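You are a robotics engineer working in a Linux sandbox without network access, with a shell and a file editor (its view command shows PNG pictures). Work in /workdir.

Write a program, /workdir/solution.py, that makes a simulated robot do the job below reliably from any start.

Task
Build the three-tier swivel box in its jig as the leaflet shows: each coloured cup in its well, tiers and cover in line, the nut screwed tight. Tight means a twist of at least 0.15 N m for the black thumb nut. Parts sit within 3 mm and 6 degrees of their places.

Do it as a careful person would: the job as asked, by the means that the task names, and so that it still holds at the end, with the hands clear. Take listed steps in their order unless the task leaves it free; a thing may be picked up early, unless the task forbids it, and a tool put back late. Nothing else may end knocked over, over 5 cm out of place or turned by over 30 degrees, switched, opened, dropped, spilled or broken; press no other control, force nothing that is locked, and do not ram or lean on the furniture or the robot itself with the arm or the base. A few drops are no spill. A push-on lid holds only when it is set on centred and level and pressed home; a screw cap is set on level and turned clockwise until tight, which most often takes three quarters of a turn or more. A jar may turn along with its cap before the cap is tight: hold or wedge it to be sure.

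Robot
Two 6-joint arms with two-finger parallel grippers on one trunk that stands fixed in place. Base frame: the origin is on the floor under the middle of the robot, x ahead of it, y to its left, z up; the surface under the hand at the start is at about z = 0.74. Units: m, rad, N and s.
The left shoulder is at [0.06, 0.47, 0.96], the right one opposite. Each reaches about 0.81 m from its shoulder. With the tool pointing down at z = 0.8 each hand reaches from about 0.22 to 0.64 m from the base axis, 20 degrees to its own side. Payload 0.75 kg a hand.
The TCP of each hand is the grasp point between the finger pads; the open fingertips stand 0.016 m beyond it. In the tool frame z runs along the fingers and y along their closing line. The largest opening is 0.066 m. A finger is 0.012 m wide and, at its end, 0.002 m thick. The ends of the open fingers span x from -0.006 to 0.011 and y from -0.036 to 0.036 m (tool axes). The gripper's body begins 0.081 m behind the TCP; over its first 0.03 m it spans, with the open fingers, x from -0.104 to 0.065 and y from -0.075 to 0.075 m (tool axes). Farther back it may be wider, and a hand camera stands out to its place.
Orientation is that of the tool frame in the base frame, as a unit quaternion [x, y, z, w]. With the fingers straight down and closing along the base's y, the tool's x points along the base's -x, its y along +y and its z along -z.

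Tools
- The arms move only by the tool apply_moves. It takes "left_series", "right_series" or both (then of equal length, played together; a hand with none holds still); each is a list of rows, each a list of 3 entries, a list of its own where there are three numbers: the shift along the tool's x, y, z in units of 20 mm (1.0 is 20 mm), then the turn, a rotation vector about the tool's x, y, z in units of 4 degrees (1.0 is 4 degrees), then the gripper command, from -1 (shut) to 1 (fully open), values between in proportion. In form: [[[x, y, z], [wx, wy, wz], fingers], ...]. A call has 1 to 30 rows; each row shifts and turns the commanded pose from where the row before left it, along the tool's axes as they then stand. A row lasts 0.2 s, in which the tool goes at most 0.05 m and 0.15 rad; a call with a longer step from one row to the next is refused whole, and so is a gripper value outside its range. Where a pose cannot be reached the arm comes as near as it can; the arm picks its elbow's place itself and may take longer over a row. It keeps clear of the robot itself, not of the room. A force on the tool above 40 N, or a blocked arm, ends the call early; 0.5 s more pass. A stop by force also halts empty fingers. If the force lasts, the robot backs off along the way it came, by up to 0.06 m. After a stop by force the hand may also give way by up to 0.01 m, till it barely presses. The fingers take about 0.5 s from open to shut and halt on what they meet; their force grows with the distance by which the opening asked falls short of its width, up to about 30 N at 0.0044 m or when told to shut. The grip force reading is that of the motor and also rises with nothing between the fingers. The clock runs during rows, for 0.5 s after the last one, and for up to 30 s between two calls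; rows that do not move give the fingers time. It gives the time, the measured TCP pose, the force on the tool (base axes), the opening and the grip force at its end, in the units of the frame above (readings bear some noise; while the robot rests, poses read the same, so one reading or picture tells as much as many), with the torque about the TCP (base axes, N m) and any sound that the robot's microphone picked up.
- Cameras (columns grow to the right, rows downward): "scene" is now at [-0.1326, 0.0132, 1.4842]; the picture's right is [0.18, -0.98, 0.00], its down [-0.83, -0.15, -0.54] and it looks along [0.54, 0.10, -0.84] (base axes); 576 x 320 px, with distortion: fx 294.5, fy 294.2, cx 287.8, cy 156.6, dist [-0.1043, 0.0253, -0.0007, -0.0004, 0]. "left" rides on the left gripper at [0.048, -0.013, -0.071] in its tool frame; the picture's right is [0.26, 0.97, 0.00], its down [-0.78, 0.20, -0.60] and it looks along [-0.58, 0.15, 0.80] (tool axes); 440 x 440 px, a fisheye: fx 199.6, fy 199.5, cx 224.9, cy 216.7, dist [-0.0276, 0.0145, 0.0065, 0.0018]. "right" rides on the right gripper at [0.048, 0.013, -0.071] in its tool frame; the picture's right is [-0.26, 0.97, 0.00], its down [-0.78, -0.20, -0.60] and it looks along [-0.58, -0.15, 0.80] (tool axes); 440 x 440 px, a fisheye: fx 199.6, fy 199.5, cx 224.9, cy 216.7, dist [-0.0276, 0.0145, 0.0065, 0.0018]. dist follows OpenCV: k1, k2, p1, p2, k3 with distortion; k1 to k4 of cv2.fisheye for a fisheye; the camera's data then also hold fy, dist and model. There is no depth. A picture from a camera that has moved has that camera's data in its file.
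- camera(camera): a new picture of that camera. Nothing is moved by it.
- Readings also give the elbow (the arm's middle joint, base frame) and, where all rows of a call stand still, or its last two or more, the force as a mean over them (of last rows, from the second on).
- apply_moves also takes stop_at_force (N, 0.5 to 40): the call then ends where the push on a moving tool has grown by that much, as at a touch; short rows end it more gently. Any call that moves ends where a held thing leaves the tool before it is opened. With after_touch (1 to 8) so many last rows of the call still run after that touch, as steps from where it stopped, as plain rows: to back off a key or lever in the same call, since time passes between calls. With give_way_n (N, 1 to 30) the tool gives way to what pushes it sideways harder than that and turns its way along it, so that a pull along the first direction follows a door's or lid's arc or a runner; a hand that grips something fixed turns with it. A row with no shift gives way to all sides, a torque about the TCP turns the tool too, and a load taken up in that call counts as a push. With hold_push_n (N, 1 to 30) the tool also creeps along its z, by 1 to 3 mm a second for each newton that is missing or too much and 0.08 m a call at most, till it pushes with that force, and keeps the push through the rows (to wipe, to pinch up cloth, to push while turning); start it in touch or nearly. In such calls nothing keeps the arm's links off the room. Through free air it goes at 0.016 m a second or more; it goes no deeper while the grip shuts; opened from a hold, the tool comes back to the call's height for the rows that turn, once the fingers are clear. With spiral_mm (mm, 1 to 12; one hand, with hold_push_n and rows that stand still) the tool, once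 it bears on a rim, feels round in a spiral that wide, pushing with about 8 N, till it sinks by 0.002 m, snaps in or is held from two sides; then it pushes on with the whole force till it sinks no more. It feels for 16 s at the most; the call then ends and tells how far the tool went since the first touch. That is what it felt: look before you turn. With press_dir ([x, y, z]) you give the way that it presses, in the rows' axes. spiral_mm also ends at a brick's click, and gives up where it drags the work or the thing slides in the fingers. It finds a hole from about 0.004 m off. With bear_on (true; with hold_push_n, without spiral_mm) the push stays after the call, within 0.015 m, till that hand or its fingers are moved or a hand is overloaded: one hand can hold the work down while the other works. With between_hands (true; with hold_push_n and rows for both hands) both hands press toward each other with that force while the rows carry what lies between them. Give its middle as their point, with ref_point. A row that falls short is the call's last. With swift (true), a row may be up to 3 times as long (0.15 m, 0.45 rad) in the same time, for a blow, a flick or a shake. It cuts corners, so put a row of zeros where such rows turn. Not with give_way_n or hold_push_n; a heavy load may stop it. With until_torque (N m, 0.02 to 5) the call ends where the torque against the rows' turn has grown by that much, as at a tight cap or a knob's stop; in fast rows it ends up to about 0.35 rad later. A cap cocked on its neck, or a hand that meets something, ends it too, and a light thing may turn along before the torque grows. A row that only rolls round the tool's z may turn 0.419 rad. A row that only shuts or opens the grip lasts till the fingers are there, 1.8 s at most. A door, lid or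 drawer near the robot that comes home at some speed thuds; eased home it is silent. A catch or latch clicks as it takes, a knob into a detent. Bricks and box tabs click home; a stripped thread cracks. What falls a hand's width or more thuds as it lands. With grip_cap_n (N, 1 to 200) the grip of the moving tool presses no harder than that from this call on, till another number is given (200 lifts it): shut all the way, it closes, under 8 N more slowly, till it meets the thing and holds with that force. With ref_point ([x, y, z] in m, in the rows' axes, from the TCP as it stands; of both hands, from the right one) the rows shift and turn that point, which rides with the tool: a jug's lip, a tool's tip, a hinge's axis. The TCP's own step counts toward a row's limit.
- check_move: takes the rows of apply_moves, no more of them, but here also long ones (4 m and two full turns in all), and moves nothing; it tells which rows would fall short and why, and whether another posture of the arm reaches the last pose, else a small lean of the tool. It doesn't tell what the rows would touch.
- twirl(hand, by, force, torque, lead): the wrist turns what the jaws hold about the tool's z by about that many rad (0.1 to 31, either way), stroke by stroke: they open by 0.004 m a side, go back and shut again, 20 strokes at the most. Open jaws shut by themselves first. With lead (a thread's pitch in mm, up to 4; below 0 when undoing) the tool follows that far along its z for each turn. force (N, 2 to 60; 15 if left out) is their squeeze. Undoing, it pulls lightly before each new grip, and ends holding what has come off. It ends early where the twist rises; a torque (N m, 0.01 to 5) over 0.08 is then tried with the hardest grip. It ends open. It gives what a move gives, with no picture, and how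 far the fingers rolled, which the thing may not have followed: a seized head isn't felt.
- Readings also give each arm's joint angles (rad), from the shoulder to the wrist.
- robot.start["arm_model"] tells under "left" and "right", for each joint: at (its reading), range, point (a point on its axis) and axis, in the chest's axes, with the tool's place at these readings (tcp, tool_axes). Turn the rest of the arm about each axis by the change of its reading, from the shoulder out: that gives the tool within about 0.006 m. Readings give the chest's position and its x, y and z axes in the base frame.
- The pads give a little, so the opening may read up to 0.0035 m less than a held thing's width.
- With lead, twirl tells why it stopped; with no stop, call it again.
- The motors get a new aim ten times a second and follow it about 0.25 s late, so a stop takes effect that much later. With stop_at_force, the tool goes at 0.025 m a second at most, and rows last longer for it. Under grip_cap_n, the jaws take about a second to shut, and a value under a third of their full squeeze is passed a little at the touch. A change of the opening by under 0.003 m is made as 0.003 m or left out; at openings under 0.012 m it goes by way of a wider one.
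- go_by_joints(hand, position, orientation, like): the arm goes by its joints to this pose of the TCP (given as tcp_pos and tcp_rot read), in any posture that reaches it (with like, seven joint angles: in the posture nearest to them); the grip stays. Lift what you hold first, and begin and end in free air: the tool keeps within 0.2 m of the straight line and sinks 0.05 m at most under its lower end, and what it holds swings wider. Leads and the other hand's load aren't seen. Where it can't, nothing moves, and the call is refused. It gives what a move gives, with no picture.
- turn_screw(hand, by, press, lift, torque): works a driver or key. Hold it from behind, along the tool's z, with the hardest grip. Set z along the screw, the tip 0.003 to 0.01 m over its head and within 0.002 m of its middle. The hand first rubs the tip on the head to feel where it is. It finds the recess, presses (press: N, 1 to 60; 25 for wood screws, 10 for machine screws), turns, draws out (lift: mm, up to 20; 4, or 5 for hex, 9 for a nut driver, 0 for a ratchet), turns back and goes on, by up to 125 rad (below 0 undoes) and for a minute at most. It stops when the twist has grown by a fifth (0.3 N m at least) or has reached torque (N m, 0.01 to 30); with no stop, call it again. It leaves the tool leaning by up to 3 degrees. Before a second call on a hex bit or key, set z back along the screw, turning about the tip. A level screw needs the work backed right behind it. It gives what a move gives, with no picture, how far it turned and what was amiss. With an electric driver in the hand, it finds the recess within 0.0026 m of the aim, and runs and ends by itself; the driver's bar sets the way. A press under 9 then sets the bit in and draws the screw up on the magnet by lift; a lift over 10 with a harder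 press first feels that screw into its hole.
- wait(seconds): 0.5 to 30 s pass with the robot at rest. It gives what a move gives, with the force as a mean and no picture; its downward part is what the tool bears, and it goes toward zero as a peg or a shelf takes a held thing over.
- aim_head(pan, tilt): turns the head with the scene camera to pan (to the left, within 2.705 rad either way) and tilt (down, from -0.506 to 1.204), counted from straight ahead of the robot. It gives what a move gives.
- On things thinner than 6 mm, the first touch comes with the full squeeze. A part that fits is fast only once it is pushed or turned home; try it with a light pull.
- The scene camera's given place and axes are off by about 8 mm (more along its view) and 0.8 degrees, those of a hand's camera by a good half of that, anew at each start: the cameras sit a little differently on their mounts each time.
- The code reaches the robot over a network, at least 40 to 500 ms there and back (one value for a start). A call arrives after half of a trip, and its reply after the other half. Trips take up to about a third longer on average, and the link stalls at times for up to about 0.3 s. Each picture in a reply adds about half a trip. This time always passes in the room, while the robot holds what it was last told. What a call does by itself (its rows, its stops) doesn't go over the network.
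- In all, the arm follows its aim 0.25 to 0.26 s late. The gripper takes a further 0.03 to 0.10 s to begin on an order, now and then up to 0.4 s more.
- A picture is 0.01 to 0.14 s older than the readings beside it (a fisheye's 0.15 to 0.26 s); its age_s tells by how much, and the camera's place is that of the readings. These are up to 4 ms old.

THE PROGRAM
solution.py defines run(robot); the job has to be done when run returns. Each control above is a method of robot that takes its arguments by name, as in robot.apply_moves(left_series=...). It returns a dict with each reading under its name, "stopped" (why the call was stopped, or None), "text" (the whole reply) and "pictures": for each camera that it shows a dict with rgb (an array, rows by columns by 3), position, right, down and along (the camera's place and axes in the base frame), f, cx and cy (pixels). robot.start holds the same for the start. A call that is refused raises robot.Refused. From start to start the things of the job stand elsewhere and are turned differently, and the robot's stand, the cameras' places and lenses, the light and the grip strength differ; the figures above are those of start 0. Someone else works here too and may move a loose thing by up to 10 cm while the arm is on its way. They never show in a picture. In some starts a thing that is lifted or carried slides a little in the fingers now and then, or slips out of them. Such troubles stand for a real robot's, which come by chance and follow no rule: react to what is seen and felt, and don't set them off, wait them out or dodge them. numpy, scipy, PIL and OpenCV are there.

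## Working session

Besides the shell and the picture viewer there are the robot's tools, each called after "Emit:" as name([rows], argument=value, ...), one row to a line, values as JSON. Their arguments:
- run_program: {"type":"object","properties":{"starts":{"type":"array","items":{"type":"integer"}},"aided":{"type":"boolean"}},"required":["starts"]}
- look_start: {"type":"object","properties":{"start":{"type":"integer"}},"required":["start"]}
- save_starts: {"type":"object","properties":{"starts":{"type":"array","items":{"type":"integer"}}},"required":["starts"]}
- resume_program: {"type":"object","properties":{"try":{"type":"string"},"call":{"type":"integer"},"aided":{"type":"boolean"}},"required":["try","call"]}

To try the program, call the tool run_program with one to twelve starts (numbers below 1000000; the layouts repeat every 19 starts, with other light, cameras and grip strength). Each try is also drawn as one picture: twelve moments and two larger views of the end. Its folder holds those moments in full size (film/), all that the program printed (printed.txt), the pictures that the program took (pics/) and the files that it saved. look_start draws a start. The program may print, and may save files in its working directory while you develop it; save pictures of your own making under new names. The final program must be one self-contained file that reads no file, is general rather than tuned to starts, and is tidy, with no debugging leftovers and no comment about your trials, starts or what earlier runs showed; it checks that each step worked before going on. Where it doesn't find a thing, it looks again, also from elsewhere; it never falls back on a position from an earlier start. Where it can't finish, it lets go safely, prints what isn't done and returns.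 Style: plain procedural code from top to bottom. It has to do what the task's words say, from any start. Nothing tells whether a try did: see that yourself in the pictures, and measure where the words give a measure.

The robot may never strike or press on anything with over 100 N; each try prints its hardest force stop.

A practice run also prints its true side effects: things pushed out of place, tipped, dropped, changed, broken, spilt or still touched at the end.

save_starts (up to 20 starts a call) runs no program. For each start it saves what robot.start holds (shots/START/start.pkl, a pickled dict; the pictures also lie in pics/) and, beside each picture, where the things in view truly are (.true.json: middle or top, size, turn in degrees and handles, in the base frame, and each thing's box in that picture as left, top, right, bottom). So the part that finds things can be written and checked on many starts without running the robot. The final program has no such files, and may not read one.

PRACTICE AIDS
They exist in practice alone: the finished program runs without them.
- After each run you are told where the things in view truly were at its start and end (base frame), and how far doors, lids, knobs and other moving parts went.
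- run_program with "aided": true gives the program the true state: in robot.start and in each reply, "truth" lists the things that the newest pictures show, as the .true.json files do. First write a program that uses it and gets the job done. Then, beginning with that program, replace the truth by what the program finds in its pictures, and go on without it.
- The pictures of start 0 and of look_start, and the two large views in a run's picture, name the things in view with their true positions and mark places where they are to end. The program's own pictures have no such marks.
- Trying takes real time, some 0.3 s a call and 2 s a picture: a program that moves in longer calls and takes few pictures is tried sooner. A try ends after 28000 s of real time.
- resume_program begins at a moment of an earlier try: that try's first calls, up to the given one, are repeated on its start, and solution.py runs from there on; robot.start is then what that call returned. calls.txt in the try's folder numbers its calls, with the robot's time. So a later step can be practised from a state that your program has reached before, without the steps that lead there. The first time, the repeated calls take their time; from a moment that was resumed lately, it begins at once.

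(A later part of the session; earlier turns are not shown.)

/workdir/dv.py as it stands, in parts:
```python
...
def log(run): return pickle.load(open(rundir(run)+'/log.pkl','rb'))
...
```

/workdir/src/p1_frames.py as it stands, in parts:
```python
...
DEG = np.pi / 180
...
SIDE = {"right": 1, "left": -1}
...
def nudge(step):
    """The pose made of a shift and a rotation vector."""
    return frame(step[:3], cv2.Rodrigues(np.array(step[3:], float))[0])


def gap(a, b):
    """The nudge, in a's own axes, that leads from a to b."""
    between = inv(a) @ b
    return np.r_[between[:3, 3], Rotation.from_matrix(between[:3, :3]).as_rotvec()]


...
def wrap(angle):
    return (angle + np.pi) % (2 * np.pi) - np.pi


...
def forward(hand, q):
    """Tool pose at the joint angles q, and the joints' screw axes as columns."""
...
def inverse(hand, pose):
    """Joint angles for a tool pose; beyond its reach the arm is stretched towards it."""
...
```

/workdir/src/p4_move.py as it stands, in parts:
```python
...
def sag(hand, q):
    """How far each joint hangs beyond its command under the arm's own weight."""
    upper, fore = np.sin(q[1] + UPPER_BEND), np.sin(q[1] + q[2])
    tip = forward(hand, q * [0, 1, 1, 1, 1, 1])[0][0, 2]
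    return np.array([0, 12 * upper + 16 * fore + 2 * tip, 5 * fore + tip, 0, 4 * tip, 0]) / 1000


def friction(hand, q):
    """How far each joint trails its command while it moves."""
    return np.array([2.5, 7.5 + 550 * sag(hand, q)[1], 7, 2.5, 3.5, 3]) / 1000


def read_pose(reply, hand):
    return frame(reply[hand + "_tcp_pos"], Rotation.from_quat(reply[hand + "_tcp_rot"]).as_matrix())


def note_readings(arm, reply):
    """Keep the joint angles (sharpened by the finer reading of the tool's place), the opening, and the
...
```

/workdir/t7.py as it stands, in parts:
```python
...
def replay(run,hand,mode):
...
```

```bash
cd /workdir && cat src/p9b_box.py src/p9c_nut.py src/p9d_task.py
```

```text
# ---------------------------------------------------------------- stacking the box

SLABS = ("pale tier", "dark tier", "cover")
LEVELS = BOTTOM_TIER[5] + np.cumsum([0, TIER_HEIGHT, TIER_HEIGHT, COVER_HEIGHT, COLLAR_PROFILE[-1][1]])
WELL_DEPTH = 19.0
CUP_LEAD = 5.0
NUT_LEAD = 3.2
PROBES = [(0, 0), (0, 0), (1.5, 0), (-1.5, 0), (0, 1.5), (0, -1.5), (0, 0), (3, 0), (-3, 0),
          (1.5, 2), (-1.5, -2), (1.5, -2), (-1.5, 2), (0, 0)]


def hole_of(kind):
    return np.eye(4) if SHAPES[kind]["round"] else shift(POST_X * MM)


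def on_post(job, kind, height, yaw=0.0):
    """The pose of a part that is threaded on the post with its foot so many millimetres above the table."""
    return job["jig"] @ shift(POST_X * MM, 0, height * MM) @ turn(2, yaw) @ inv(hole_of(kind))


def swivelling(kind, height, degrees):
    """The doubt about a part that is on the post."""
    return spread((0.8, 0.8, height), (0.3, 0.3, 0.01 if SHAPES[kind]["round"] else degrees), hole_of(kind))


def in_well(job, x, level):
    """Where a cup is let go: with its foot just inside a well of the topmost tier."""
    tier = job["parts"][SLABS[level - 1]]["pose"] if level else job["jig"]
    return upright(*at(tier, (x * MM, 0, 0))[:2], TABLE + (LEVELS[level] - CUP_LEAD) * MM, 0)


def look_at_box(job, arm):
    """A picture in which the held part is measured and the arm is calibrated afresh."""
    picture = take_picture(arm)
    seen = bool(arm["held"]) and sight_held(arm, picture)
    seen = seen, sight_jig(job, arm, picture)
    say("".join("yn"[not s] for s in seen[not arm["held"]:]))  # dbg
    return picture


def put_in_well(job, arm, name, goal, x, level):
    """Lower the held cup into its well, let go, and see that it sits there."""
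    cup = arm["held"]
    if not carry(job, arm, shift(z=0.022) @ goal):
        return False
    picture = look_at_box(job, arm)
    if level:
        sight_part(job, arm, picture, job["parts"][SLABS[level - 1]], swivelling("tier", 0.2, 1.5))
    goal = frame(in_well(job, x, level)[:3, 3], goal[:3, :3])
    move(arm, shift(z=0.013) @ goal @ inv(cup["in hand"]), 0.004, rest=1)
    settle(arm, shift(z=0.011) @ goal @ inv(cup["in hand"]), 1.2 * MM, cup["in hand"])
    note("lined", miss=miss(arm, goal @ inv(cup["in hand"]), cup["in hand"]))  # dbg
    move(arm, goal @ inv(cup["in hand"]), 0.004, rest=1, free=False)
    if not holds(arm, "cup"):
        return lose(arm, cup)
    release(arm, SHAPES["cup"]["width"] + 8 * MM)
    cup["pose"] = shift(z=(CUP_LEAD - WELL_DEPTH) * MM) @ goal
    picture = look_at_box(job, arm)
    doubt = doubt_at(picture, cup["pose"]) + spread((1.2, 1.2, 0.7), (1, 1, 0.01))
    fit = search(picture, CUP_MOUTH, inv(picture["pose"]) @ cup["pose"], doubt, picture["blocks"])
    fit and say("home%.2f%s" % (fit["score"], f1(gap(cup["pose"], picture["pose"] @ fit["pose"])[:3])))  # dbg
    if fit and fit["score"] > 0.5 and name_of(picture, "cup", picture["pose"] @ fit["pose"], None) == name:
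        return True
    return lose(arm, cup)


def sunk(job, arm):
    """How far the held part's hole is down the post: as seen against the jig, or else as the joints tell."""
    part, picture = arm["held"], take_picture(arm)
    sight_held(arm, picture)
    hole = inv(picture["pose"]) @ picture["tool"] @ part["in hand"] @ hole_of(part["kind"])
    fit = fit_jig(job, arm, picture, spread(1, 0.3))
    by_joints = TABLE + (POST_TOP - 1) * MM - (picture["pose"] @ hole)[2, 3]
    say("dip%.1f/%s" % (by_joints * 1000, fit and f1((inv(fit["pose"]) @ hole)[:3, 3] - np.array([POST_X, 0, POST_TOP]) * MM)))  # dbg
    return POST_TOP * MM - (inv(fit["pose"]) @ hole)[2, 3] if fit else by_joints


def find_post(job, arm, entry):
    """Dip the held part onto the post's tip until its hole takes it. The post is loose, so a miss is lifted off."""
    part, hole = arm["held"], hole_of(arm["held"]["kind"])
    for along, across in PROBES:
        look_at_box(job, arm)
        aim = frame(turn(2, yaw_of(tool(arm)))[:3, :2] @ (along * MM, across * MM)) @ entry
        move(arm, shift(z=0.007) @ aim @ inv(part["in hand"]), 0.004, rest=2)
        look_at_box(job, arm)
        settle(arm, shift(z=0.005) @ aim @ inv(part["in hand"]), 0.5 * MM, part["in hand"] @ hole)
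        note("lined", miss=miss(arm, aim @ inv(part["in hand"]), part["in hand"] @ hole))  # dbg
        move(arm, shift(z=-0.0065) @ aim @ inv(part["in hand"]), 0.003, rest=2, free=False)
        if not holds(arm, part["kind"]):
            return lose(arm, part)
        if sunk(job, arm) > 2.1 * MM:
            return True
        move(arm, shift(z=0.018) @ entry @ inv(part["in hand"]), 0.008, rest=2)
    raise RuntimeError("its hole does not take the post")


def slide_down(arm, goal):
    """Lower the held part along the post a little at a time, so that it is never forced where it binds."""
    part, hole, tries = arm["held"], hole_of(arm["held"]["kind"]), 3
    left = lambda: miss(arm, goal @ inv(part["in hand"]), part["in hand"] @ hole)[2]
    while tries and left() > 0.5 * MM and holds(arm, part["kind"]):
        before = left()
        height = max(before - 0.013, -0.003 * (4 - tries))
        move(arm, shift(z=height) @ goal @ inv(part["in hand"]), 0.005, rest=2, free=False)
        note("down", miss=miss(arm, goal @ inv(part["in hand"]), part["in hand"] @ hole))  # dbg
        if left() > before - 0.003:
            tries -= 1
            sight_held(arm, take_picture(arm))


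def height_on_post(job, arm, part, heights):
    """Look for a part on the post near each of these heights; gives the height found, or None."""
    kind, picture, fits = part["kind"], look_at_box(job, arm), []
    yaw = yaw_of(inv(job["jig"]) @ part["pose"])
    for height in heights:
        fits.append(fit_part(picture, kind, on_post(job, kind, height, yaw), swivelling(kind, 1.5, 2),
                             blocks_for(job, arm, picture, part)))
    score, part["pose"] = max(fits, key=lambda fit: fit[0])
    say("seat%.2f%s,%.1f" % (score, f1(gap(on_post(job, kind, heights[0]), part["pose"] @ hole_of(kind) @ turn(2, -yaw_of(inv(job["jig"]) @ part["pose"])) @ inv(hole_of(kind)))[:3]), yaw_of(inv(job["jig"]) @ part["pose"]) / DEG))  # dbg
    return (part["pose"][2, 3] - TABLE) / MM if score > 0.5 else None


def put_on_post(job, arm, goal, grasp):
    """Thread the held part on the post, take it down, let go, and see that it is down."""
    part = arm["held"]
    kind, seat = part["kind"], (goal[2, 3] - TABLE) / MM
    entry = shift(z=(POST_TOP - seat) * MM) @ goal
    if not carry(job, arm, shift(z=0.024) @ entry) or not find_post(job, arm, entry):
        return False
    snapshot("entered", job)  # dbg
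    for _ in range(4):
        if kind != "nut":
            slide_down(arm, goal)
        release(arm, open_for(kind))
        height = height_on_post(job, arm, part, (seat, (part["pose"][2, 3] - TABLE) / MM))
        if height is None:
            return lose(arm, part)
        if height < seat + 2:
            part["pose"][2, 3] = goal[2, 3]
            return True
        if not take_hold(job, arm, part, grasp):
            return False
    raise RuntimeError("it sticks on the post")


def square_up(job):
    """Swivel each tier and the cover against the jig's stop with the shut fingertips."""
    maps, points, options = height_maps(job), hand_cloud(0), []
    for hand, arm in job["arms"].items():
        for heading, tilt in ((heading, tilt) for heading in (75, 90, 105) for tilt in (34, 42, 50)):
            touches = [job["jig"] @ shift(-55 * MM, -21 * MM, height * MM) @ pointing(heading * DEG, tilt * DEG)
                       @ shift(2 * MM, 0, -16 * MM) for height in (LEVELS[:3] + LEVELS[1:4]) / 2]
            starts = [frame(-0.028 * job["jig"][:3, 1]) @ touch for touch in touches]
            cost = max(pose_cost(arm, maps, start, points, 0.03) for start in starts)
            options.append((cost if min(joint_room(arm, touch) for touch in touches) > 0.05 else np.inf,
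                            (hand, starts, touches)))
    cost, (hand, starts, touches) = cheapest(options)
    if not np.isfinite(cost):
        raise RuntimeError("the side of the box is out of reach")
    arm = use(job, hand)
    set_fingers(arm, 0)
    travel(job, arm, starts[0])
    for start, touch in zip(starts, touches):
        move(arm, start, 0.01, rest=1)
        move(arm, touch, 0.004, rest=2, free=False)
        note("down", miss=miss(arm, touch))  # dbg
        move(arm, start, 0.008, rest=1)
    move(arm, shift(z=0.05) @ starts[-1], 0.015)


def out_of_line(job):
    """The names of the slabs that a look from the side doesn't show in line with the jig."""
    hands = sorted(job["arms"], key=lambda hand: job["arms"][hand]["parked"])
    for hand, tilt in ((hand, tilt) for hand in hands for tilt in (25, 10)):
        target = at(job["jig"], (0, 0, 0.05))
        bearing = np.arctan2(*(target - shoulder(hand))[1::-1])
        picture = look_at(job, hand, target, 0.19, yaw_of(job["jig"]) + np.pi / 2 - bearing, tilt * DEG)
        if picture and sight_jig(job, job["arms"][hand], picture):
            break
    else:
        return list(SLABS)
    askew, camera = [], inv(picture["pose"])
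    for level, name in enumerate(SLABS):
        part = job["parts"][name]
        blocks = picture["blocks"] + [(camera @ on_post(job, job["parts"][other]["kind"], LEVELS[above]),
                                       SHAPES[job["parts"][other]["kind"]]["solids"][0])
                                      for above, other in enumerate(SLABS) if above > level]
        score, pose = fit_part(picture, part["kind"], on_post(job, part["kind"], LEVELS[level]),
                               swivelling(part["kind"], 0.3, 2), blocks)
        off = gap(on_post(job, part["kind"], LEVELS[level]), pose)
        say("line%.2f%s,%.1f" % (score, f1(off[:3]), off[5] / DEG))  # dbg
        if score < 0.45 or np.hypot(*off[:2]) > 2.3 * MM or abs(off[5]) > 2.5 * DEG:
            askew.append(name)
    return askew


# ---------------------------------------------------------------- screwing the nut

PITCH = 1.0
FREE_TURNS = (POST_TOP - NUT_LEAD - LEVELS[4]) / PITCH


def nut_pose(job, heading):
    """Where the turns made so far have brought the nut, with its x towards a heading."""
    height = max(POST_TOP - NUT_LEAD - PITCH * job["turns"], LEVELS[4])
    return frame(on_post(job, "nut", height)[:3, 3]) @ turn(2, heading)


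def best_stroke(job):
    """The hand, the grasp and the headings, clockwise, that turn the nut well in few strokes."""
    maps, points, options = height_maps(job, job["parts"]["nut"]), hand_cloud(open_for("nut")), []
    for hand, arm in job["arms"].items():
        headings = np.arctan2(*(nut_pose(job, 0)[:3, 3] - shoulder(hand))[1::-1]) + np.arange(120, -121, -5) * DEG
        for tilt in range(0, 50, 6):
            grasp = grasp_pose("nut", 0, 0, tilt * DEG)
            costs = np.array([pose_cost(arm, maps, nut_pose(job, heading) @ grasp, points, 0.03) for heading in headings])
            for run in np.split(np.arange(len(costs)), np.flatnonzero(np.diff(costs < 3.5)) + 1):
                if len(run) > 5 and costs[run[0]] < 3.5:
                    options.append((60 / len(run) + (tilt / 30) ** 2 + 0.3 * costs[run].mean(),
                                    (hand, grasp, headings[run[0]], headings[run[-1]])))
    if not options:
        raise RuntimeError("the nut is out of reach for turning")
    return cheapest(options)[1]


def stroke(job, arm, grasp, start, end, until):
    """Turn the gripped nut from one heading towards another. Gives the heading reached and the twists felt."""
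    heading, twists = start, []
    while heading > end and job["turns"] < until and holds(arm, "nut"):
        step = min(heading - end, (60 if job["turns"] < FREE_TURNS - 1.2 else 20) * DEG)
        poses = []
        for _ in range(int(np.ceil(step / 0.12))):
            heading -= step / np.ceil(step / 0.12) + 1e-9
            job["turns"] += step / np.ceil(step / 0.12) / (2 * np.pi)
            poses.append(nut_pose(job, heading) @ grasp)
        if follow(arm, poses, rest=3, free=False):
            break
        job["twists"].append(arm["twist"])
        say("%.2f" % job["twists"][-1])  # dbg
        if is_tight(job):
            break
    return heading


def is_tight(job):
    return sum(twist > 0.26 for twist in job["twists"][-3:]) >= 2


def screw(job, until):
    """Turn the nut clockwise, stroke by stroke, until it has made so many turns in all or is tight."""
    hand, grasp, start, end = best_stroke(job)
    say("\nscrew %s t%.0f %.0f" % (hand[0], np.arccos(-grasp[2, 2]) / DEG, (start - end) / DEG))  # dbg
    arm, nut, misses = use(job, hand), job["parts"]["nut"], 0
    set_fingers(arm, open_for("nut"))
    travel(job, arm, shift(z=0.02) @ nut_pose(job, start) @ grasp)
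    look_at_box(job, arm)
    move(arm, nut_pose(job, start) @ grasp, 0.005, rest=2)
    while True:
        say("| %.1f" % job["turns"])  # dbg
        look_at_box(job, arm)
        settle(arm, nut_pose(job, start) @ grasp, 0.8 * MM, inv(grasp), 3)
        note("grasp", miss=miss(arm, nut_pose(job, start) @ grasp, inv(grasp)))  # dbg
        set_fingers(arm, 0)
        misses += not holds(arm, "nut")
        heading = stroke(job, arm, grasp, start, end, until)
        set_fingers(arm, open_for("nut"))
        if is_tight(job) or job["turns"] >= until or misses > 3:
            break
        follow(arm, [nut_pose(job, back) @ grasp for back in np.arange(start, heading, -0.12)[::-1]], rest=2)
    move(arm, shift(z=0.04) @ tool(arm), 0.012, rest=2)
    nut["pose"] = nut_pose(job, 0)
    return height_on_post(job, arm, nut, [(nut["pose"][2, 3] - TABLE) / MM])


# ---------------------------------------------------------------- the job

STEPS = [("red cup", FAR_WELL_X, 0), ("yellow cup", NEAR_WELL_X, 0), ("pale tier", 0, 0),
         ("green cup", FAR_WELL_X, 1), ("orange cup", NEAR_WELL_X, 1), ("dark tier", 0, 1),
         ("blue cup", FAR_WELL_X, 2), ("purple cup", NEAR_WELL_X, 2), ("cover", 0, 2),
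         ("collar", POST_X, 3), ("nut", POST_X, 4)]


def install(job, name, x, level):
    """Fetch one part and put it in its place, starting over whenever it gets lost."""
    part = job["parts"][name]
    kind = part["kind"]
    if kind == "cup":
        goal, rise = in_well(job, x, level), 0.022
    else:
        height = POST_TOP - NUT_LEAD if kind == "nut" else LEVELS[level]
        goal, rise = on_post(job, kind, height, 1.5 * DEG), (POST_TOP - height + 20) * MM
    for _ in range(10):
        if part["pose"] is None and not look_for(job, name, part["near"]):
            raise RuntimeError("it is nowhere to be seen")
        leg = plan(job, part, goal, rise)
        if leg is None:
            snapshot("noplan", job)  # dbg
            raise RuntimeError("it is out of reach")
        note("leg", name=name, leg=leg)  # dbg
        snapshot("leg", job)  # dbg
        arm, part["pose"] = use(job, leg["hand"]), leg["from"]
        if not pick(job, arm, part, leg["grasp"]):
            continue
        if not leg["final"]:
            put_down(job, arm, leg["to"])
            continue
        if kind == "cup":
            part["placed"] = put_in_well(job, arm, name, leg["to"], x, level)
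        else:
            part["placed"] = put_on_post(job, arm, leg["to"], leg["grasp"])
        if part["placed"]:
            return
    raise RuntimeError("it was lost too often")


def fasten(job):
    """Run the nut nearly down, bring the tiers in line while they still swivel, and tighten it."""
    snapshot("fasten", job)  # dbg
    screw(job, FREE_TURNS - 1)
    for _ in range(3):
        square_up(job)
        if not out_of_line(job):
            break
    snapshot("tighten", job)  # dbg
    height = screw(job, FREE_TURNS + 3)
    if not is_tight(job) or height is None or height > LEVELS[4] + 2:
        raise RuntimeError("the nut is not felt and seen to be tight")
    askew = out_of_line(job)
    if askew:
        raise RuntimeError("not seen in line: " + ", ".join(askew))


def run(robot):
    job = {"robot": robot, "arms": {hand: new_arm(robot, hand) for hand in SIDE}, "jig": shift(2, 0, TABLE),
           "table": np.zeros(MAP_SIZE, bool), "ground": np.full(MAP_SIZE, TABLE, np.float32), "parts": {},
           "turns": 0.0, "twists": []}
    for name, _, _ in STEPS:
        job["parts"][name] = {"kind": name.split()[-1], "pose": None, "placed": False, "near": np.array([0.45, 0, TABLE])}
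    try:
        for hand, arm in job["arms"].items():
            fit_mount(arm, robot.start["pictures"][hand])
            park(job, arm)
        if not survey(job):
            raise RuntimeError("the jig is nowhere to be seen")
        snapshot("surveyed", job)  # dbg
        say("missing %s" % [name for name, part in job["parts"].items() if part["pose"] is None])  # dbg
        for name, x, level in STEPS:
            install(job, name, x, level)
        fasten(job)
        print("The box is built and the nut is tight.")
    except (RuntimeError, robot.Refused) as trouble:
        snapshot("trouble", job)  # dbg
        left = [name for name, part in job["parts"].items() if not part["placed"]]
        print("Not done:", ", ".join(left + ["tightening the nut"]), "-", trouble)
    for arm in job["arms"].values():
        if arm["held"]:
            put_down(job, arm, arm["held"]["pose"])
        if not arm["parked"]:
            park(job, arm)
```

```bash
cd /workdir && cat harness.py dv.py resume.py t8.py mk.sh; ls runs | tail -5; nproc; free -g
```

```text
# ---- development harness
import pickle, traceback, time, copy
LOG = []
STATE = {}


def _light(x):
    if isinstance(x, dict):
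        return {k: _light(v) for k, v in x.items() if k not in ("rgb", "features", "edge maps", "robot", "blocks", "views", "sightings", "maps", "heights", "text")}
    if isinstance(x, (list, tuple)):
        return type(x)(_light(v) for v in x)
    return x.copy() if isinstance(x, np.ndarray) else x


class Proxy:
    def __init__(s, robot):
        s._r = robot; s.start = robot.start; s.Refused = robot.Refused; s.n = getattr(s, "n", 0); s.last = robot.start; s.truth = robot.start.get("truth")

    def __getattr__(s, name):
        f = getattr(s._r, name)
        def call(**kw):
            r = f(**kw); s.n += 1
            for p in (r.get("pictures") or {}).values():
                p["call"] = s.n
            if "t" in r: s.last = r
            if r.get("truth"): s.truth = r["truth"]
            LOG.append(dict(kind="call", n=s.n, name=name, args=kw, reply=_light(r), text=r["text"][:r["text"].find("truth")] if "truth" in r["text"] else r["text"]))
            extra = [l for l in r["text"].split("\n") if l.split(":")[0] not in r and "joints allow" not in l and l != "taken" and "mean force" not in l and not l.startswith("truth")]
            if r["stopped"] or extra: print("!!", s.n, str(r["stopped"])[:70], str([l for l in extra if not l.startswith("stopped")])[:90])
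            return r
        return call


def note(kind, **kw):
    LOG.append(dict(_light(kw), kind=kind, n=STATE["robot"].n))


f1 = lambda v, k=1000: str(np.round(np.asarray(v) * k, 1).tolist()).replace(" ", "")


def say(what):
    note("say", what=what)


def snapshot(tag, thing):
    def strip(x):
        if isinstance(x, dict):
            return {k: (None if k == "robot" else strip(v)) for k, v in x.items() if k not in ("rgb", "features", "edge maps")}
        return x
    LOG.append(dict(kind="snap", tag=tag, n=STATE["robot"].n, data=pickle.dumps(strip(thing))))


def things(robot):
    t = robot.truth
    return t["things"] if isinstance(t, dict) else t


def _spy(name):
    inner = globals()[name]
    def spy(picture, shape, guess, *a, **k):
        STATE["depth"] = STATE.get("depth", 0) + 1
        fit = inner(picture, shape, guess, *a, **k)
        STATE["depth"] -= 1
        if STATE["depth"] == 0:
            what = "jig" if shape is JIG else next((n for n, s in SHAPES.items() if s is shape), "other")
            note("fit", call=picture.get("call"), what=what, guess=guess, fit=fit, cam=picture.get("pose"), tool=picture.get("tool"))
        return fit
    globals()[name] = spy


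_spy("refine"); _spy("search")
_run = run


def run(robot):
    LOG.append(dict(kind="first", reply=_light(robot.start))); STATE["robot"] = Proxy(robot); STATE["robot"].n = globals().get("RESUME_AT", 0)
    try:
        _run(STATE["robot"])
    except Exception:
        print(traceback.format_exc()[-900:])
    finally:
        print("calls", STATE["robot"].n, "t", STATE["robot"].last["t"], "cpu", round(time.process_time()))
        pickle.dump(LOG, open("log.pkl", "wb"))
import pickle, json, glob, os, sys
from core import *
import core
core.note=core.say=core.snapshot=lambda *a,**k:None
core.f1=lambda v,k=1000: np.round(np.asarray(v)*k,1).tolist()
np.set_printoptions(precision=4, suppress=True, linewidth=170)
def rundir(run): return sorted(glob.glob(f'/workdir/runs/{run}*'))[0] if not os.path.isdir(f'/workdir/runs/{run}') else f'/workdir/runs/{run}'
import functools
@functools.lru_cache(8)
def log(run): return pickle.load(open(rundir(run)+'/log.pkl','rb'))
def pic(run,call):
    c=cams(log(run)); f=sorted(glob.glob(rundir(run)+'/pics/*.png'),key=lambda f:int(os.path.basename(f).split('_')[0]))[c.index(call)-len(c)]; p=json.load(open(f[:-4]+'.json')); p['rgb']=cv2.imread(f)[:,:,::-1].copy(); p['call']=call; p['name']=f.split('_')[-1][:-4]; return p
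def save(im,name='a'): cv2.imwrite(f'/workdir/v/{name}.png',np.ascontiguousarray(im[:,:,::-1]) if im.ndim==3 else im)
def grid(ims,n,labels=None,name='a'):
    ims=[np.ascontiguousarray(i).copy() for i in ims]
    for k,i in enumerate(ims): cv2.putText(i,str(k if labels is None else labels[k]),(3,14),0,0.45,(255,255,0),1,cv2.LINE_AA)
    while len(ims)%n: ims.append(ims[0]*0)
    save(np.vstack([np.hstack(ims[i:i+n]) for i in range(0,len(ims),n)]),name)
def show(p,fits=(),s=1,crop=None,centre=None):
    im=cv2.resize(p['rgb'],None,fx=s,fy=s,interpolation=cv2.INTER_CUBIC); allv=[]
    for f in fits:
        if f is None: continue
        uv=project(p,at(f['pose'],f['points'])); allv.append(uv)
        for q,w in zip(uv,f['weights']): cv2.circle(im,tuple(np.round(((q+.5)*s-.5)*16).astype(int)),10,(0,255,0) if w>0.5 else (255,0,255),-1,cv2.LINE_AA,4)
    if crop:
        if centre is None: uv=np.vstack(allv) if allv else np.array([[225,217]]); centre=(uv.min(0)+uv.max(0))/2
        im=cv2.getRectSubPix(im,(crop,crop),(float(round(centre[0]*s)),float(round(centre[1]*s))))
    return np.ascontiguousarray(im[::-1,::-1]) if p['model']=='fisheye' else im
def fits(L,call): return [e['fit'] for e in L if e['kind']=='fit' and e['call']==call]
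def cams(L): return [e['n'] for e in L if e['kind']=='call' and e['name']=='camera']
def view(run,calls,n=3,s=1,crop=None,over=True,centre=None):
    L=log(run); grid([show(pic(run,c),fits(L,c) if over else [],s,crop,centre) for c in calls],n,calls)
def snap(run,tag): return pickle.loads([e for e in log(run) if e['kind']=='snap' and e['tag']==tag][-1]['data'])
def flat(p,x0,x1,y0,y1,res,z=0.745):
    X,Y=np.meshgrid(np.arange(x1,x0,-res),np.arange(y1,y0,-res),indexing='ij'); P=at(inv(p['pose']),np.dstack([X,Y,0*X+z])); uv=project(p,P).astype(np.float32)
    return cv2.remap(p['rgb'],uv,None,cv2.INTER_LINEAR)*(in_view(p,uv)&(P[...,2]>0))[...,None].astype(np.uint8)
def survey(run):
    L=log(run); return [dict(pic(run,e['picture']['call']),**e['picture']) for e in L if e['kind']=='survey']
def trace(run,a,b,hand=None):
    for e in log(run):
        if e['kind']=='call' and a<=e['n']<=b:
            r=e['reply']
            if 't' not in r: print(e['n'],e['name']); continue
            h=hand or next((k[:-7] for k in e['args'] if k.endswith('_series')),e['args'].get('hand','right')); rows=e['args'].get(h+'_series',[])
            q=np.delete(r[h+'_joint angles'],2); T=read_pose(r,h); w=at(T,(0,0,-WRIST_TO_TCP))-shoulder(h)
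            print(e['n'],e['name'][:5],h[0],len(rows),'t%.1f'%r['t'],(T[:3,3]*1000).round(1).tolist(),'q',q.round(2).tolist(),'span %.3f'%np.linalg.norm(w),'F',np.round(r[h+'_wrist_force']).astype(int).tolist(),'M',r[h+'_ft_torque'],'w',r[h+'_gripper_width'],'STOP' if r['stopped'] else '')
def lags(run,hand,a=0,b=9999,start=None):
    """replay commanded poses; returns list of (n, q_cmd, q_read)"""
    s=int(run.split('start')[1].split('_')[0]); out=[]; c=None
    for e in log(run):
        if e['kind']=='first': c=read_pose(e['reply'],hand)
    if c is None: c=read_pose(pickle.load(open(f'/workdir/shots/{s}/start.pkl','rb')),hand)
    for e in log(run):
        if e['kind']!='call' or 't' not in e['reply']: continue
        rows=e['args'].get(hand+'_series',[])
        for r in rows: c=c@nudge(np.r_[np.array(r[0])*.02,np.array(r[1])*4*DEG])
        arm={'hand':hand}; note_readings(arm,e['reply'])
        if e['reply']['stopped'] and rows: c=read_pose(e['reply'],hand)
        if rows and a<=e['n']<=b: out.append((e['n'],inverse(hand,c),arm['q'],len(rows)))
    return out
f1=lambda v,k=1000: np.round(np.asarray(v)*k,1).tolist()
def story(run,a=0,b=9999,kinds=None):
    o=''
    for e in log(run):
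        if not a<=e.get('n',0)<=b or (kinds and e['kind'] not in kinds): continue
        k=e['kind']
        if k=='leg': g=e['leg']; o+='\n%d %s %s %s t%.0f c%.1f:'%(e['n'],e['name'],g['hand'][0],'' if g['final'] else 'STAGE',-np.arcsin((g['to']@g['grasp'])[2,0])/DEG,g['cost'])
        elif k=='part': o+=' p%.2f/%.1f,%.1f'%(e['score'],np.hypot(*e['moved'][:2])*1000,e['moved'][2]*1000)
        elif k=='grasp': o+=' G%s'%f1(e['miss'])
        elif k=='lined': o+=' L@%d%s'%(e['n'],f1(e['miss']))
        elif k=='dip': o+=' dip%.1f%s'%(e['sunk']*1000,f1(e['miss'][:2]))
        elif k=='down': o+=' D%s'%f1(e['miss'])
        elif k=='say': o+=' '+e['what']
    print(o.replace(', ',','))
def truth_at(run,n,name=None):
    t=None
    for e in log(run):
        if e['kind']=='call' and e['n']<=n and e['reply'].get('truth'): t=e['reply']['truth']
    t=t['things'] if isinstance(t,dict) else t
    return [(x['name'][-9:],x['centre'],x['yaw'],x['tilt']) for x in t if name is None or name in x['name']]
def text(run,n): return [e['text'] for e in log(run) if e['kind']=='call' and e['n']==n][0]
def incs(run,hand,a,b):
    Z=lags(run,hand)
    for p,c in zip(Z,Z[1:]):
        if a<=c[0]<=b: print(c[0],c[3],'cmd',np.round((c[1]-p[1])*1000).astype(int),'got',np.round((c[2]-p[2])*1000).astype(int),'lag',np.round((c[2]-c[1]-sag(hand,c[2]))*1000).astype(int),'d',f1(forward(hand,c[2])[0][:3,3]-forward(hand,p[2])[0][:3,3]))
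def hand_blocks(e,opening):
    seat=inv(e['cam'])@e['tool']
    return [(seat,PALM_SOLID)]+[(seat@shift(y=side*opening/2),pl) for side in(-1,1) for pl in FINGER_SOLIDS[side]]
def cases(runs,what,near=0.16):
    """(picture, fit entry, blocks, held) for close sightings of a kind"""
    out=[]
    for run in runs:
        L=log(run); last=None; done=set()
        for e in L:
            if e['kind']=='call' and 't' in e['reply']: last=e['reply']
            if e['kind']=='fit' and e['what']==what and e['fit'] and e['fit']['score']>0.55 and e['call'] not in done and np.linalg.norm(e['fit']['pose'][:3,3])<near:
                done.add(e['call']); p=pic(run,e['call']); p['pose']=e['cam']; p['tool']=e['tool']; h=p['name']
                out.append((p,e,hand_blocks(e,last[h+'_gripper_width']),last[h+'_grip_force']>10))
    return out
TN={'tier':'tier','cover':'cover','collar':'collar','nut':'nut','cup':'cup'}
def true_near(run,n,pos,kind):
    t=None
    for e in log(run):
        if e['kind']=='call' and e['n']==n: t=e['reply'].get('truth')
    if not t: return None
    t=t['things'] if isinstance(t,dict) else t
    t=[x for x in t if kind in x['name'] and 'bottom' not in x['name']]
    return min(t,key=lambda x:np.linalg.norm(np.array(x['centre'])-pos),default=None)
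def w2t(run):
    """world (program) -> true base frame"""
    jig=snap(run,'surveyed')['jig']; t=[x for x in truth_at(run,cams(log(run))[1],'bottom')][0]
    return upright(*t[1][:2],TABLE,t[2]*DEG)@inv(jig)
import sys,zlib,base64
from dv import *
run,tag=sys.argv[1:3]; k=int(sys.argv[3]) if len(sys.argv)>3 else -1
e=[e for e in log(run) if e['kind']=='snap' and e['tag']==tag][k]
open('state.py','w').write(f'''

RESUME_AT = {e['n']}
def restore(robot):
    import zlib, base64, pickle
    job = pickle.loads(zlib.decompress(base64.b64decode({base64.b64encode(zlib.compress(e['data']))!r})))
    job["robot"] = robot
    for arm in job["arms"].values():
        arm["robot"] = robot
        if arm["held"]:
            name = min((n for n, p in job["parts"].items() if p["kind"] == arm["held"]["kind"] and "in hand" in p), key=lambda n: np.abs(job["parts"][n]["in hand"] - arm["held"]["in hand"]).sum())
            arm["held"] = job["parts"][name]
    return job
''')
print('resume at',e['n'])
from dv import *
for run in sorted(glob.glob('runs/%s*'%sys.argv[1])):
    o=run[-3:]+':'
    for e in log(run[5:]):
        if e['kind']=='leg' and e['leg']['final'] and 'cup' not in e['name']:
            g=e['leg']; T=g['to']@g['grasp']; o+=' | '+e['name'][:3]+('' if SHAPES[e['name'].split()[-1]]['round'] else 'Pp'[int(g['grasp'][1,1]<0)])+'%.0f'%(-np.arcsin(T[2,0])/DEG)
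        if e['kind']=='say' and e['what'].startswith('dip'):
            a,b=e['what'][3:].split('/'); o+=' %s/%s'%(a,'-' if b=='None' else -eval(b)[2])
        if e['kind']=='say' and e['what'][:4] in('SLID','LOST'): o+=' '+e['what'][:4]
    print(o)
#!/bin/bash
cd /workdir; cat src/p[1-9]*.py > core.py; cat core.py $@ harness.py > solution.py; python -c "import ast;ast.parse(open('solution.py').read())"
019_start214
019_start215
019_start220
019_start221
019_start225
2
               total        used        free      shared  buff/cache   available
Mem:               3           0           3           0           0           3
Swap:              0           0           0
```

View /workdir/start0/pics/000_scene.png

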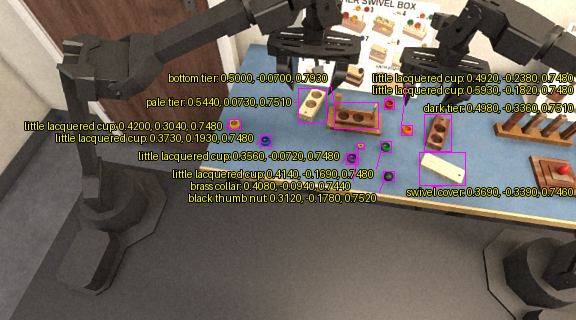

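```bash
cd /workdir && cat t7.py t3.py; python t8.py 019; ls runs/019_start209; ls runs | tr '\n' ' '; du -sh runs; df -h . | tail -1
```

```text
from dv import *
def replay(run,hand,mode):
    L=log(run); c=read_pose(L[0]['reply'],hand); out=[]
    for e in L:
        if e['kind']!='call' or 't' not in e['reply']: continue
        rows=e['args'].get(hand+'_series',[])
        for r in rows:
            s,w=np.array(r[0]),np.array(r[1])
            if mode.startswith('round'): s,w=s.round(int(mode[5])),w.round(int(mode[5]))
            s,w=s*.02,w*4*DEG
            if mode in('xyz','XYZ'): c=c@frame(s,Rotation.from_euler(mode,w).as_matrix())
            else: c=c@nudge(np.r_[s,w])
        arm={'hand':hand}; note_readings(arm,e['reply'])
        if e['reply']['stopped'] and rows: break
        if rows: out.append((e['n'],len(rows),arm['q'],forward(hand,arm['q']-sag(hand,arm['q']))[0],c))
    return out
if __name__=='__main__':
  for run,hand in (('019_start214','right'),('019_start213','right'),('019_start209','right'),('019_start225','left')):
    for mode in ('exact','round2','round3','xyz','XYZ'):
        Z=replay(run,hand,mode); E=np.array([np.r_[(T[:3,3]-c[:3,3]),c[:3,:3]@gap(c,T)[3:]] for n,k,q,T,c in Z])*1000
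        print(run[-3:],mode,[np.round(x.mean(0)).astype(int).tolist() for x in np.array_split(E,4)])
from dv import *
import time, dev, core
core.note=lambda *a,**k:None
for s in (0,4,7):
    run=f'008_start{s}'; S=survey(run); sn=snap(run,'calibrated')
    job={'jig':sn['jig'],'arms':sn['arms'],'table':np.zeros(MAP_SIZE,bool),'parts':{n:{'kind':n.split()[-1],'pose':None,'placed':False} for n,_,_ in STEPS}}
    for a in job['arms'].values(): a['held']=None
    for p in S:
        seat=inv(p['pose'])@p['tool']
        p['blocks']=[(seat,PALM_SOLID)]+[(seat@shift(y=side*0.033),pl) for side in(-1,1) for pl in FINGER_SOLIDS[side]]
        notice(job,job['arms'][p['name']],p)
    cv2.fillConvexPoly(job["table"].view(np.uint8), footprint(at(job["jig"], corners(BOARD))), 1)
    job['ground']=ground_heights(job)
    H=height_maps(job)[0]
    save(np.uint8(np.clip((H-TABLE)/0.3,0,1)**0.5*255)[::-1,::-1],f'h{s}')
    for name,x,level in STEPS:
        part=job['parts'][name]; goal=goal_of(job,part['kind'],x,level); o=''
        for _ in range(3):
            t=time.time(); leg=plan(job,part,goal,0.02 if part["kind"] == "cup" else TABLE + POST_TOP * MM + 0.016 - goal[2, 3])
            if leg is None: o+=' NONE'; break
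            a=job['arms'][leg['hand']]; T=leg['to']@leg['grasp']
            o+=' | %s %s c%.1f tilt%.0f q%s %.1fs'%(leg['hand'][0],'fin' if leg['final'] else 'stage',leg['cost'],np.arcsin(T[2,0])/DEG,joints_for(a,T)[[1,2,5]].round(2),time.time()-t)
            part['pose']=leg['to']
            if leg['final']: break
        part['placed']=True; part['pose']=goal if part['kind']!='cup' else shift(z=-.014)@goal
        print(s,name,o)
grid([np.dstack([cv2.imread(f'v/h{s}.png',0)]*3) for s in (0,4,7)],2)
209: LOST | palp12 4.8/6.0 | darp12 3.6/4.6 SLID | covp12 -0.6/0.7 4.5/5.8 | col8 3.2/4.3 | nut8 2.5/3.8
211: | palp-36 5.0/6.2 | darp36 -0.9/0.3 4.2/5.3 SLID | covp30 -0.1/1.1 0.5/1.7 -0.8/0.1 0.6/1.7 3.0/4.0 | col24 4.5/5.2 | nut24 -0.4/0.7 2.2/3.2
213: SLID | palp48 2.0/3.5 LOST | darp48 0.2/1.7 0.6/1.6 -1.1/0.2 3.2/4.4 | covp48 3.1/4.3 | col48 SLID 0.3/- -1.6/- -0.9/0.3 -0.7/0.2 -0.3/- -1.0/-0.2 -1.0/-0.1 -1.0/- -1.1/- 0.7/- -1.1/-0.5 -0.3/- -1.1/- 2.7/- | nut32 2.3/3.1
214: SLID | palp42 5.3/5.9 | darp12 4.0/4.6 SLID SLID | covp12 4.6/5.1 | col16 4.0/4.9 | nut8 0.1/1.3 3.0/3.9
215: | palp18 5.0/6.4 | darp18 1.3/2.2 | covP-18 8.2/9.1 | col40 0.4/1.8 -0.8/0.9 6.8/8.3 | nut16 2.3/3.6
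220: SLID | palP24 LOST | palP24 3.3/- | darP-12 1.6/2.8 SLID LOST
221: SLID | palp42 5.3/6.4
225: | palP18 -0.7/- SLID 0.8/- -0.8/- 6.3/- | darP18 -0.7/- 6.9/- SLID | covp30 -0.6/0.6 -0.8/0.4 -0.6/0.6 0.8/2.0 0.8/2.1 | col24 1.1/2.3 | nut16 2.2/3.5
calls.txt
film
film.png
log.pkl
pics
printed.txt
solution.py
002_start1 003_start0 004_start0 004_start1 005_start1 006_start0 006_start1 006_start11 006_start7 007_start0 007_start7 008_start0 008_start4 008_start7 009_start1 009_start7 010_start7 011_start7 012_start21 012_start7 013_start190 013_start194 013_start197 014_start197 015_start197 016_start197 017_start197 018_start197 019_start209 019_start211 019_start213 019_start214 019_start215 019_start220 019_start221 019_start225 1.1G	runs
/dev/vda        252G  2.6G   79G   4% /
```

```bash
cd /workdir && python t7.py | grep exact; cat > t9.py <<'E'
from t7 import *
# discrepancy between replayed command and read pose, in cartesian (world axes) and tool axes
for run in sorted(glob.glob('runs/019*')):
  for hand in SIDE:
    Z=replay(run[5:],hand,'exact')
    if len(Z)<40: continue
    E=np.array([np.r_[(T[:3,3]-c[:3,3]),c[:3,:3]@gap(c,T)[3:]] for n,k,q,T,c in Z])*1000
    J=np.array([wrap(q-sag(hand,q)-inverse(hand,c)) for n,k,q,T,c in Z])*1000
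    L=log(run[5:]); a={'hand':hand}; note_readings(a,L[0]['reply']); T0=forward(hand,a['q']-sag(hand,a['q']))[0]; c0=read_pose(L[0]['reply'],hand)
    print(run[-3:],hand[0],len(Z),'init',np.round(np.r_[T0[:3,3]-c0[:3,3],c0[:3,:3]@gap(c0,T0)[3:]]*1000).astype(int).tolist(),[np.round(x.mean(0)).astype(int).tolist() for x in np.array_split(E,3)],'J',np.round(J.mean(0)).astype(int).tolist(),np.round(J.std(0)).astype(int).tolist())
E
python t9.py
```

```text
214 exact [[4, 3, 16, 12, -24, 1], [3, 2, 15, 10, -19, 2], [3, 2, 14, 9, -18, 1], [3, 1, 16, 11, -19, 0]]
213 exact [[3, 4, 16, 17, -19, 3], [3, 4, 18, 20, -18, 2], [3, 3, 20, 22, -21, 1], [3, 2, 16, 17, -16, 2]]
209 exact [[4, 3, 15, 14, -22, 0], [4, 2, 14, 12, -23, 0], [3, 1, 14, 14, -22, 1], [3, 0, 11, 13, -20, 7]]
225 exact [[4, -1, 10, -3, -19, -2], [4, 0, 8, -2, -15, -2], [3, 1, 11, -6, -19, 0], [2, 2, 7, -5, -14, 3]]
209 r 308 init [-1, -1, 8, 13, -17, 0] [[4, 3, 14, 13, -22, 0], [4, 2, 14, 13, -23, 0], [3, 0, 11, 13, -21, 6]] J [-1, -21, -7, -3, 3, -2] [3, 18, 10, 4, 8, 7]
209 l 69 init [0, 0, 14, -22, -15, 0] [[2, -3, 13, -25, -17, 1], [3, -5, 16, -24, -15, -1], [1, -3, 11, -19, -9, -1]] J [-3, -22, -9, 9, 4, -8] [8, 18, 9, 6, 6, 8]
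211 r 300 init [-1, -1, 11, 21, -12, 0] [[2, 3, 16, 20, -20, 2], [2, 3, 15, 23, -16, 0], [0, 2, 13, 20, -13, 2]] J [0, -24, 0, 8, -1, -3] [4, 17, 11, 5, 7, 7]
211 l 132 init [-1, 1, 10, -20, -11, 1] [[3, -4, 13, -21, -15, 0], [3, -4, 18, -22, -19, 2], [2, -2, 12, -17, -11, 1]] J [0, -22, -7, 7, 5, -3] [4, 19, 8, 7, 6, 7]
213 r 379 init [-1, -1, 10, 21, -13, 1] [[3, 4, 15, 17, -18, 3], [3, 3, 21, 22, -20, 2], [3, 3, 17, 18, -17, 2]] J [0, -16, -22, 4, 9, -1] [4, 13, 13, 7, 8, 12]
213 l 240 init [0, 0, 9, -15, -17, -1] [[3, -3, 14, -14, -18, -2], [2, -3, 16, -15, -19, -3], [1, -3, 17, -14, -18, -3]] J [1, -22, -7, -1, 5, 0] [4, 18, 8, 9, 6, 10]
214 r 247 init [1, 0, 9, 12, -17, 0] [[4, 2, 16, 12, -22, 1], [3, 2, 15, 9, -20, 2], [2, 1, 16, 11, -18, 0]] J [0, -21, -12, -2, 10, 1] [3, 17, 16, 6, 11, 6]
215 r 294 init [-1, -1, 13, 25, -15, 0] [[3, 4, 17, 25, -20, 1], [3, 3, 17, 25, -19, 3], [1, 3, 13, 24, -14, 4]] J [-2, -24, -5, 9, 0, -7] [5, 16, 10, 6, 8, 7]
215 l 93 init [0, 0, 9, -16, -17, -2] [[4, -3, 16, -18, -20, 0], [3, -4, 15, -17, -17, -2], [4, -3, 14, -15, -16, -3]] J [-1, -22, -10, 1, 7, -3] [4, 17, 6, 6, 4, 6]
220 r 55 init [0, 0, 11, 19, -15, 0] [[3, 2, 14, 21, -18, -3], [4, 0, 6, 7, -8, -4], [2, 0, 15, 23, -21, -3]] J [-5, -18, -10, 2, 5, -1] [4, 19, 7, 6, 4, 6]
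220 l 40 init [0, 0, 11, -17, -16, 0] [[3, -3, 14, -19, -20, 0], [3, -5, 14, -18, -16, 0], [2, -3, 9, -10, -8, 2]] J [1, -18, -13, 1, 10, 0] [3, 19, 8, 6, 5, 6]
221 l 62 init [-1, -1, 8, 17, -14, 1] [[4, 2, 6, 8, -17, 2], [5, 2, 5, 8, -18, 1], [4, 2, 4, 8, -11, 2]] J [-2, -4, -7, -18, 3, 6] [7, 18, 7, 7, 6, 8]
225 r 83 init [0, 1, 15, 26, -16, -1] [[2, 2, 18, 27, -23, -1], [2, 2, 22, 26, -24, -1], [3, 3, 19, 26, -19, -2]] J [-1, -32, -3, 5, 2, -2] [6, 15, 8, 7, 7, 7]
225 l 353 init [0, 0, 8, -6, -21, 0] [[4, -1, 10, -3, -19, -2], [4, 0, 9, -4, -16, -1], [2, 2, 7, -5, -15, 2]] J [-2, -16, 0, -11, 2, 2] [3, 19, 15, 5, 10, 6]
```

```bash
cd /workdir && cat > t10.py <<'E'
from dv import *
def seqs(run,hand):
    L=log(run); a={'hand':hand}; note_readings(a,L[0]['reply']); q0=a['q']; out=[]; c0=read_pose(L[0]['reply'],hand)
    for e in L:
        if e['kind']!='call' or 't' not in e['reply']: continue
        rows=e['args'].get(hand+'_series',[])
        if not rows: continue
        if e['reply']['stopped']: break
        S=[nudge(np.r_[np.array(r[0])*.02,np.array(r[1])*4*DEG]) for r in rows]
        note_readings(a,e['reply']); out.append((e['n'],S,a['q'],len(rows)==30))
    return q0,c0,out
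D=[(h,)+seqs(r[5:],h) for r in sorted(glob.glob('runs/019*')) for h in SIDE]
def test(init,gain,clip,keep=1.0):
    E=[];Q=[]
    for hand,q0,c0,Z in D:
        c=forward(hand,q0-sag(hand,q0))[0] if init else c0; bias=np.zeros(6); q=q0.copy()
        for n,S,qe,full in Z:
            # simulate backlash
            p=q.copy(); way=np.zeros(6)
            for s in S:
                c=c@s; t=inverse(hand,c); t=t+sag(hand,t)+bias; b=friction(hand,t)
                new=np.clip(p,t-b,t+b); way=np.where(np.abs(new-p)>1e-5,np.sign(new-p),way); p=new
            big=np.abs(qe-q).max()
            if big>0.004 and not full:
                E.append(np.r_[forward(hand,qe)[0][:3,3]-forward(hand,p)[0][:3,3],big,qe[2]])
            lag,band=qe-inverse(hand,c)-sag(hand,qe),friction(hand,qe)
            if not full:
                nb=np.where((qe-q)*way>0.002,lag+way*band,bias.clip(lag-band,lag+band))
                if gain:
                    c=forward(hand,inverse(hand,c)+gain*nb)[0]; nb=nb*(1-gain)
                bias=nb.clip(-clip,clip)
            q=qe
    E=np.array(E); o=''
    for lo,hi in((0,.03),(.03,.15),(.15,9)):
        m=(E[:,3]>lo)&(E[:,3]<=hi); h=np.hypot(*E[m,:2].T)*1000; z=np.abs(E[m,2])*1000
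        o+=' | n%d xy %s z %s'%(m.sum(),np.percentile(h,[50,90,98]).round(1),np.percentile(z,[50,90,98]).round(1))
    m=E[:,4]<0.9; o+=' | stretched n%d %s'%(m.sum(),np.percentile(np.linalg.norm(E[m,:3],axis=1)*1000,[50,90,98]).round(1))
    print(init,gain,clip,o)
if __name__=='__main__':
    test(0,0,.02); test(0,0,.2); test(1,0,.02); test(1,0,.2); test(1,1,.02); test(1,.3,.03); test(1,.1,.03); test(1,.03,.03)
E
time python t10.py
```

```text
0 0 0.02  | n1075 xy [0.9 2.  3.4] z [0.8 3.4 6.4] | n523 xy [1.4 3.2 4.6] z [1.4 4.3 8.5] | n813 xy [1.5 4.  8. ] z [ 1.5  5.7 11.6] | stretched n791 [ 1.9  6.6 12.8]
0 0 0.2  | n1075 xy [0.9 1.8 2.6] z [0.8 3.  5.6] | n523 xy [1.4 3.1 4.3] z [1.4 4.4 8.5] | n813 xy [1.5 4.1 8.1] z [ 1.4  5.6 10.7] | stretched n791 [ 1.8  5.2 10.4]
1 0 0.02  | n1075 xy [1.  2.  3.5] z [0.9 3.4 6.8] | n523 xy [1.4 3.  4.1] z [1.5 4.3 9.2] | n813 xy [1.5 3.5 5.5] z [ 1.4  6.  10.6] | stretched n791 [2.  6.5 9.8]
1 0 0.2  | n1075 xy [0.9 1.8 2.9] z [0.8 3.1 5.9] | n523 xy [1.3 3.  4.1] z [1.5 4.3 8.5] | n813 xy [1.5 3.5 5.6] z [ 1.3  5.7 10.6] | stretched n791 [1.8 5.3 9.4]
1 1 0.02  | n1075 xy [0.9 1.8 2.8] z [0.8 3.  5.5] | n523 xy [1.4 2.9 4.2] z [1.5 4.4 8. ] | n813 xy [1.4 3.  4.3] z [1.2 6.1 9.6] | stretched n791 [1.7 5.8 9.3]
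1 0.3 0.03  | n1075 xy [0.9 1.8 2.9] z [0.8 3.  5.7] | n523 xy [1.4 2.9 4.1] z [1.4 4.3 8.9] | n813 xy [1.4 3.  4.4] z [1.2 5.7 9.7] | stretched n791 [1.7 5.3 9.1]
1 0.1 0.03  | n1075 xy [0.9 1.9 2.8] z [0.8 3.  5.7] | n523 xy [1.4 3.  4.1] z [1.4 4.4 9.2] | n813 xy [1.4 3.2 4.4] z [ 1.2  5.6 10. ] | stretched n791 [1.7 5.3 9.4]
1 0.03 0.03  | n1075 xy [0.9 1.9 2.9] z [0.8 3.1 5.7] | n523 xy [1.4 3.  4.1] z [ 1.5  4.3 10. ] | n813 xy [1.4 3.2 4.6] z [ 1.3  5.5 10.3] | stretched n791 [1.8 5.4 9.6]
real	0m46.136s
user	0m46.098s
sys	0m0.220s
```

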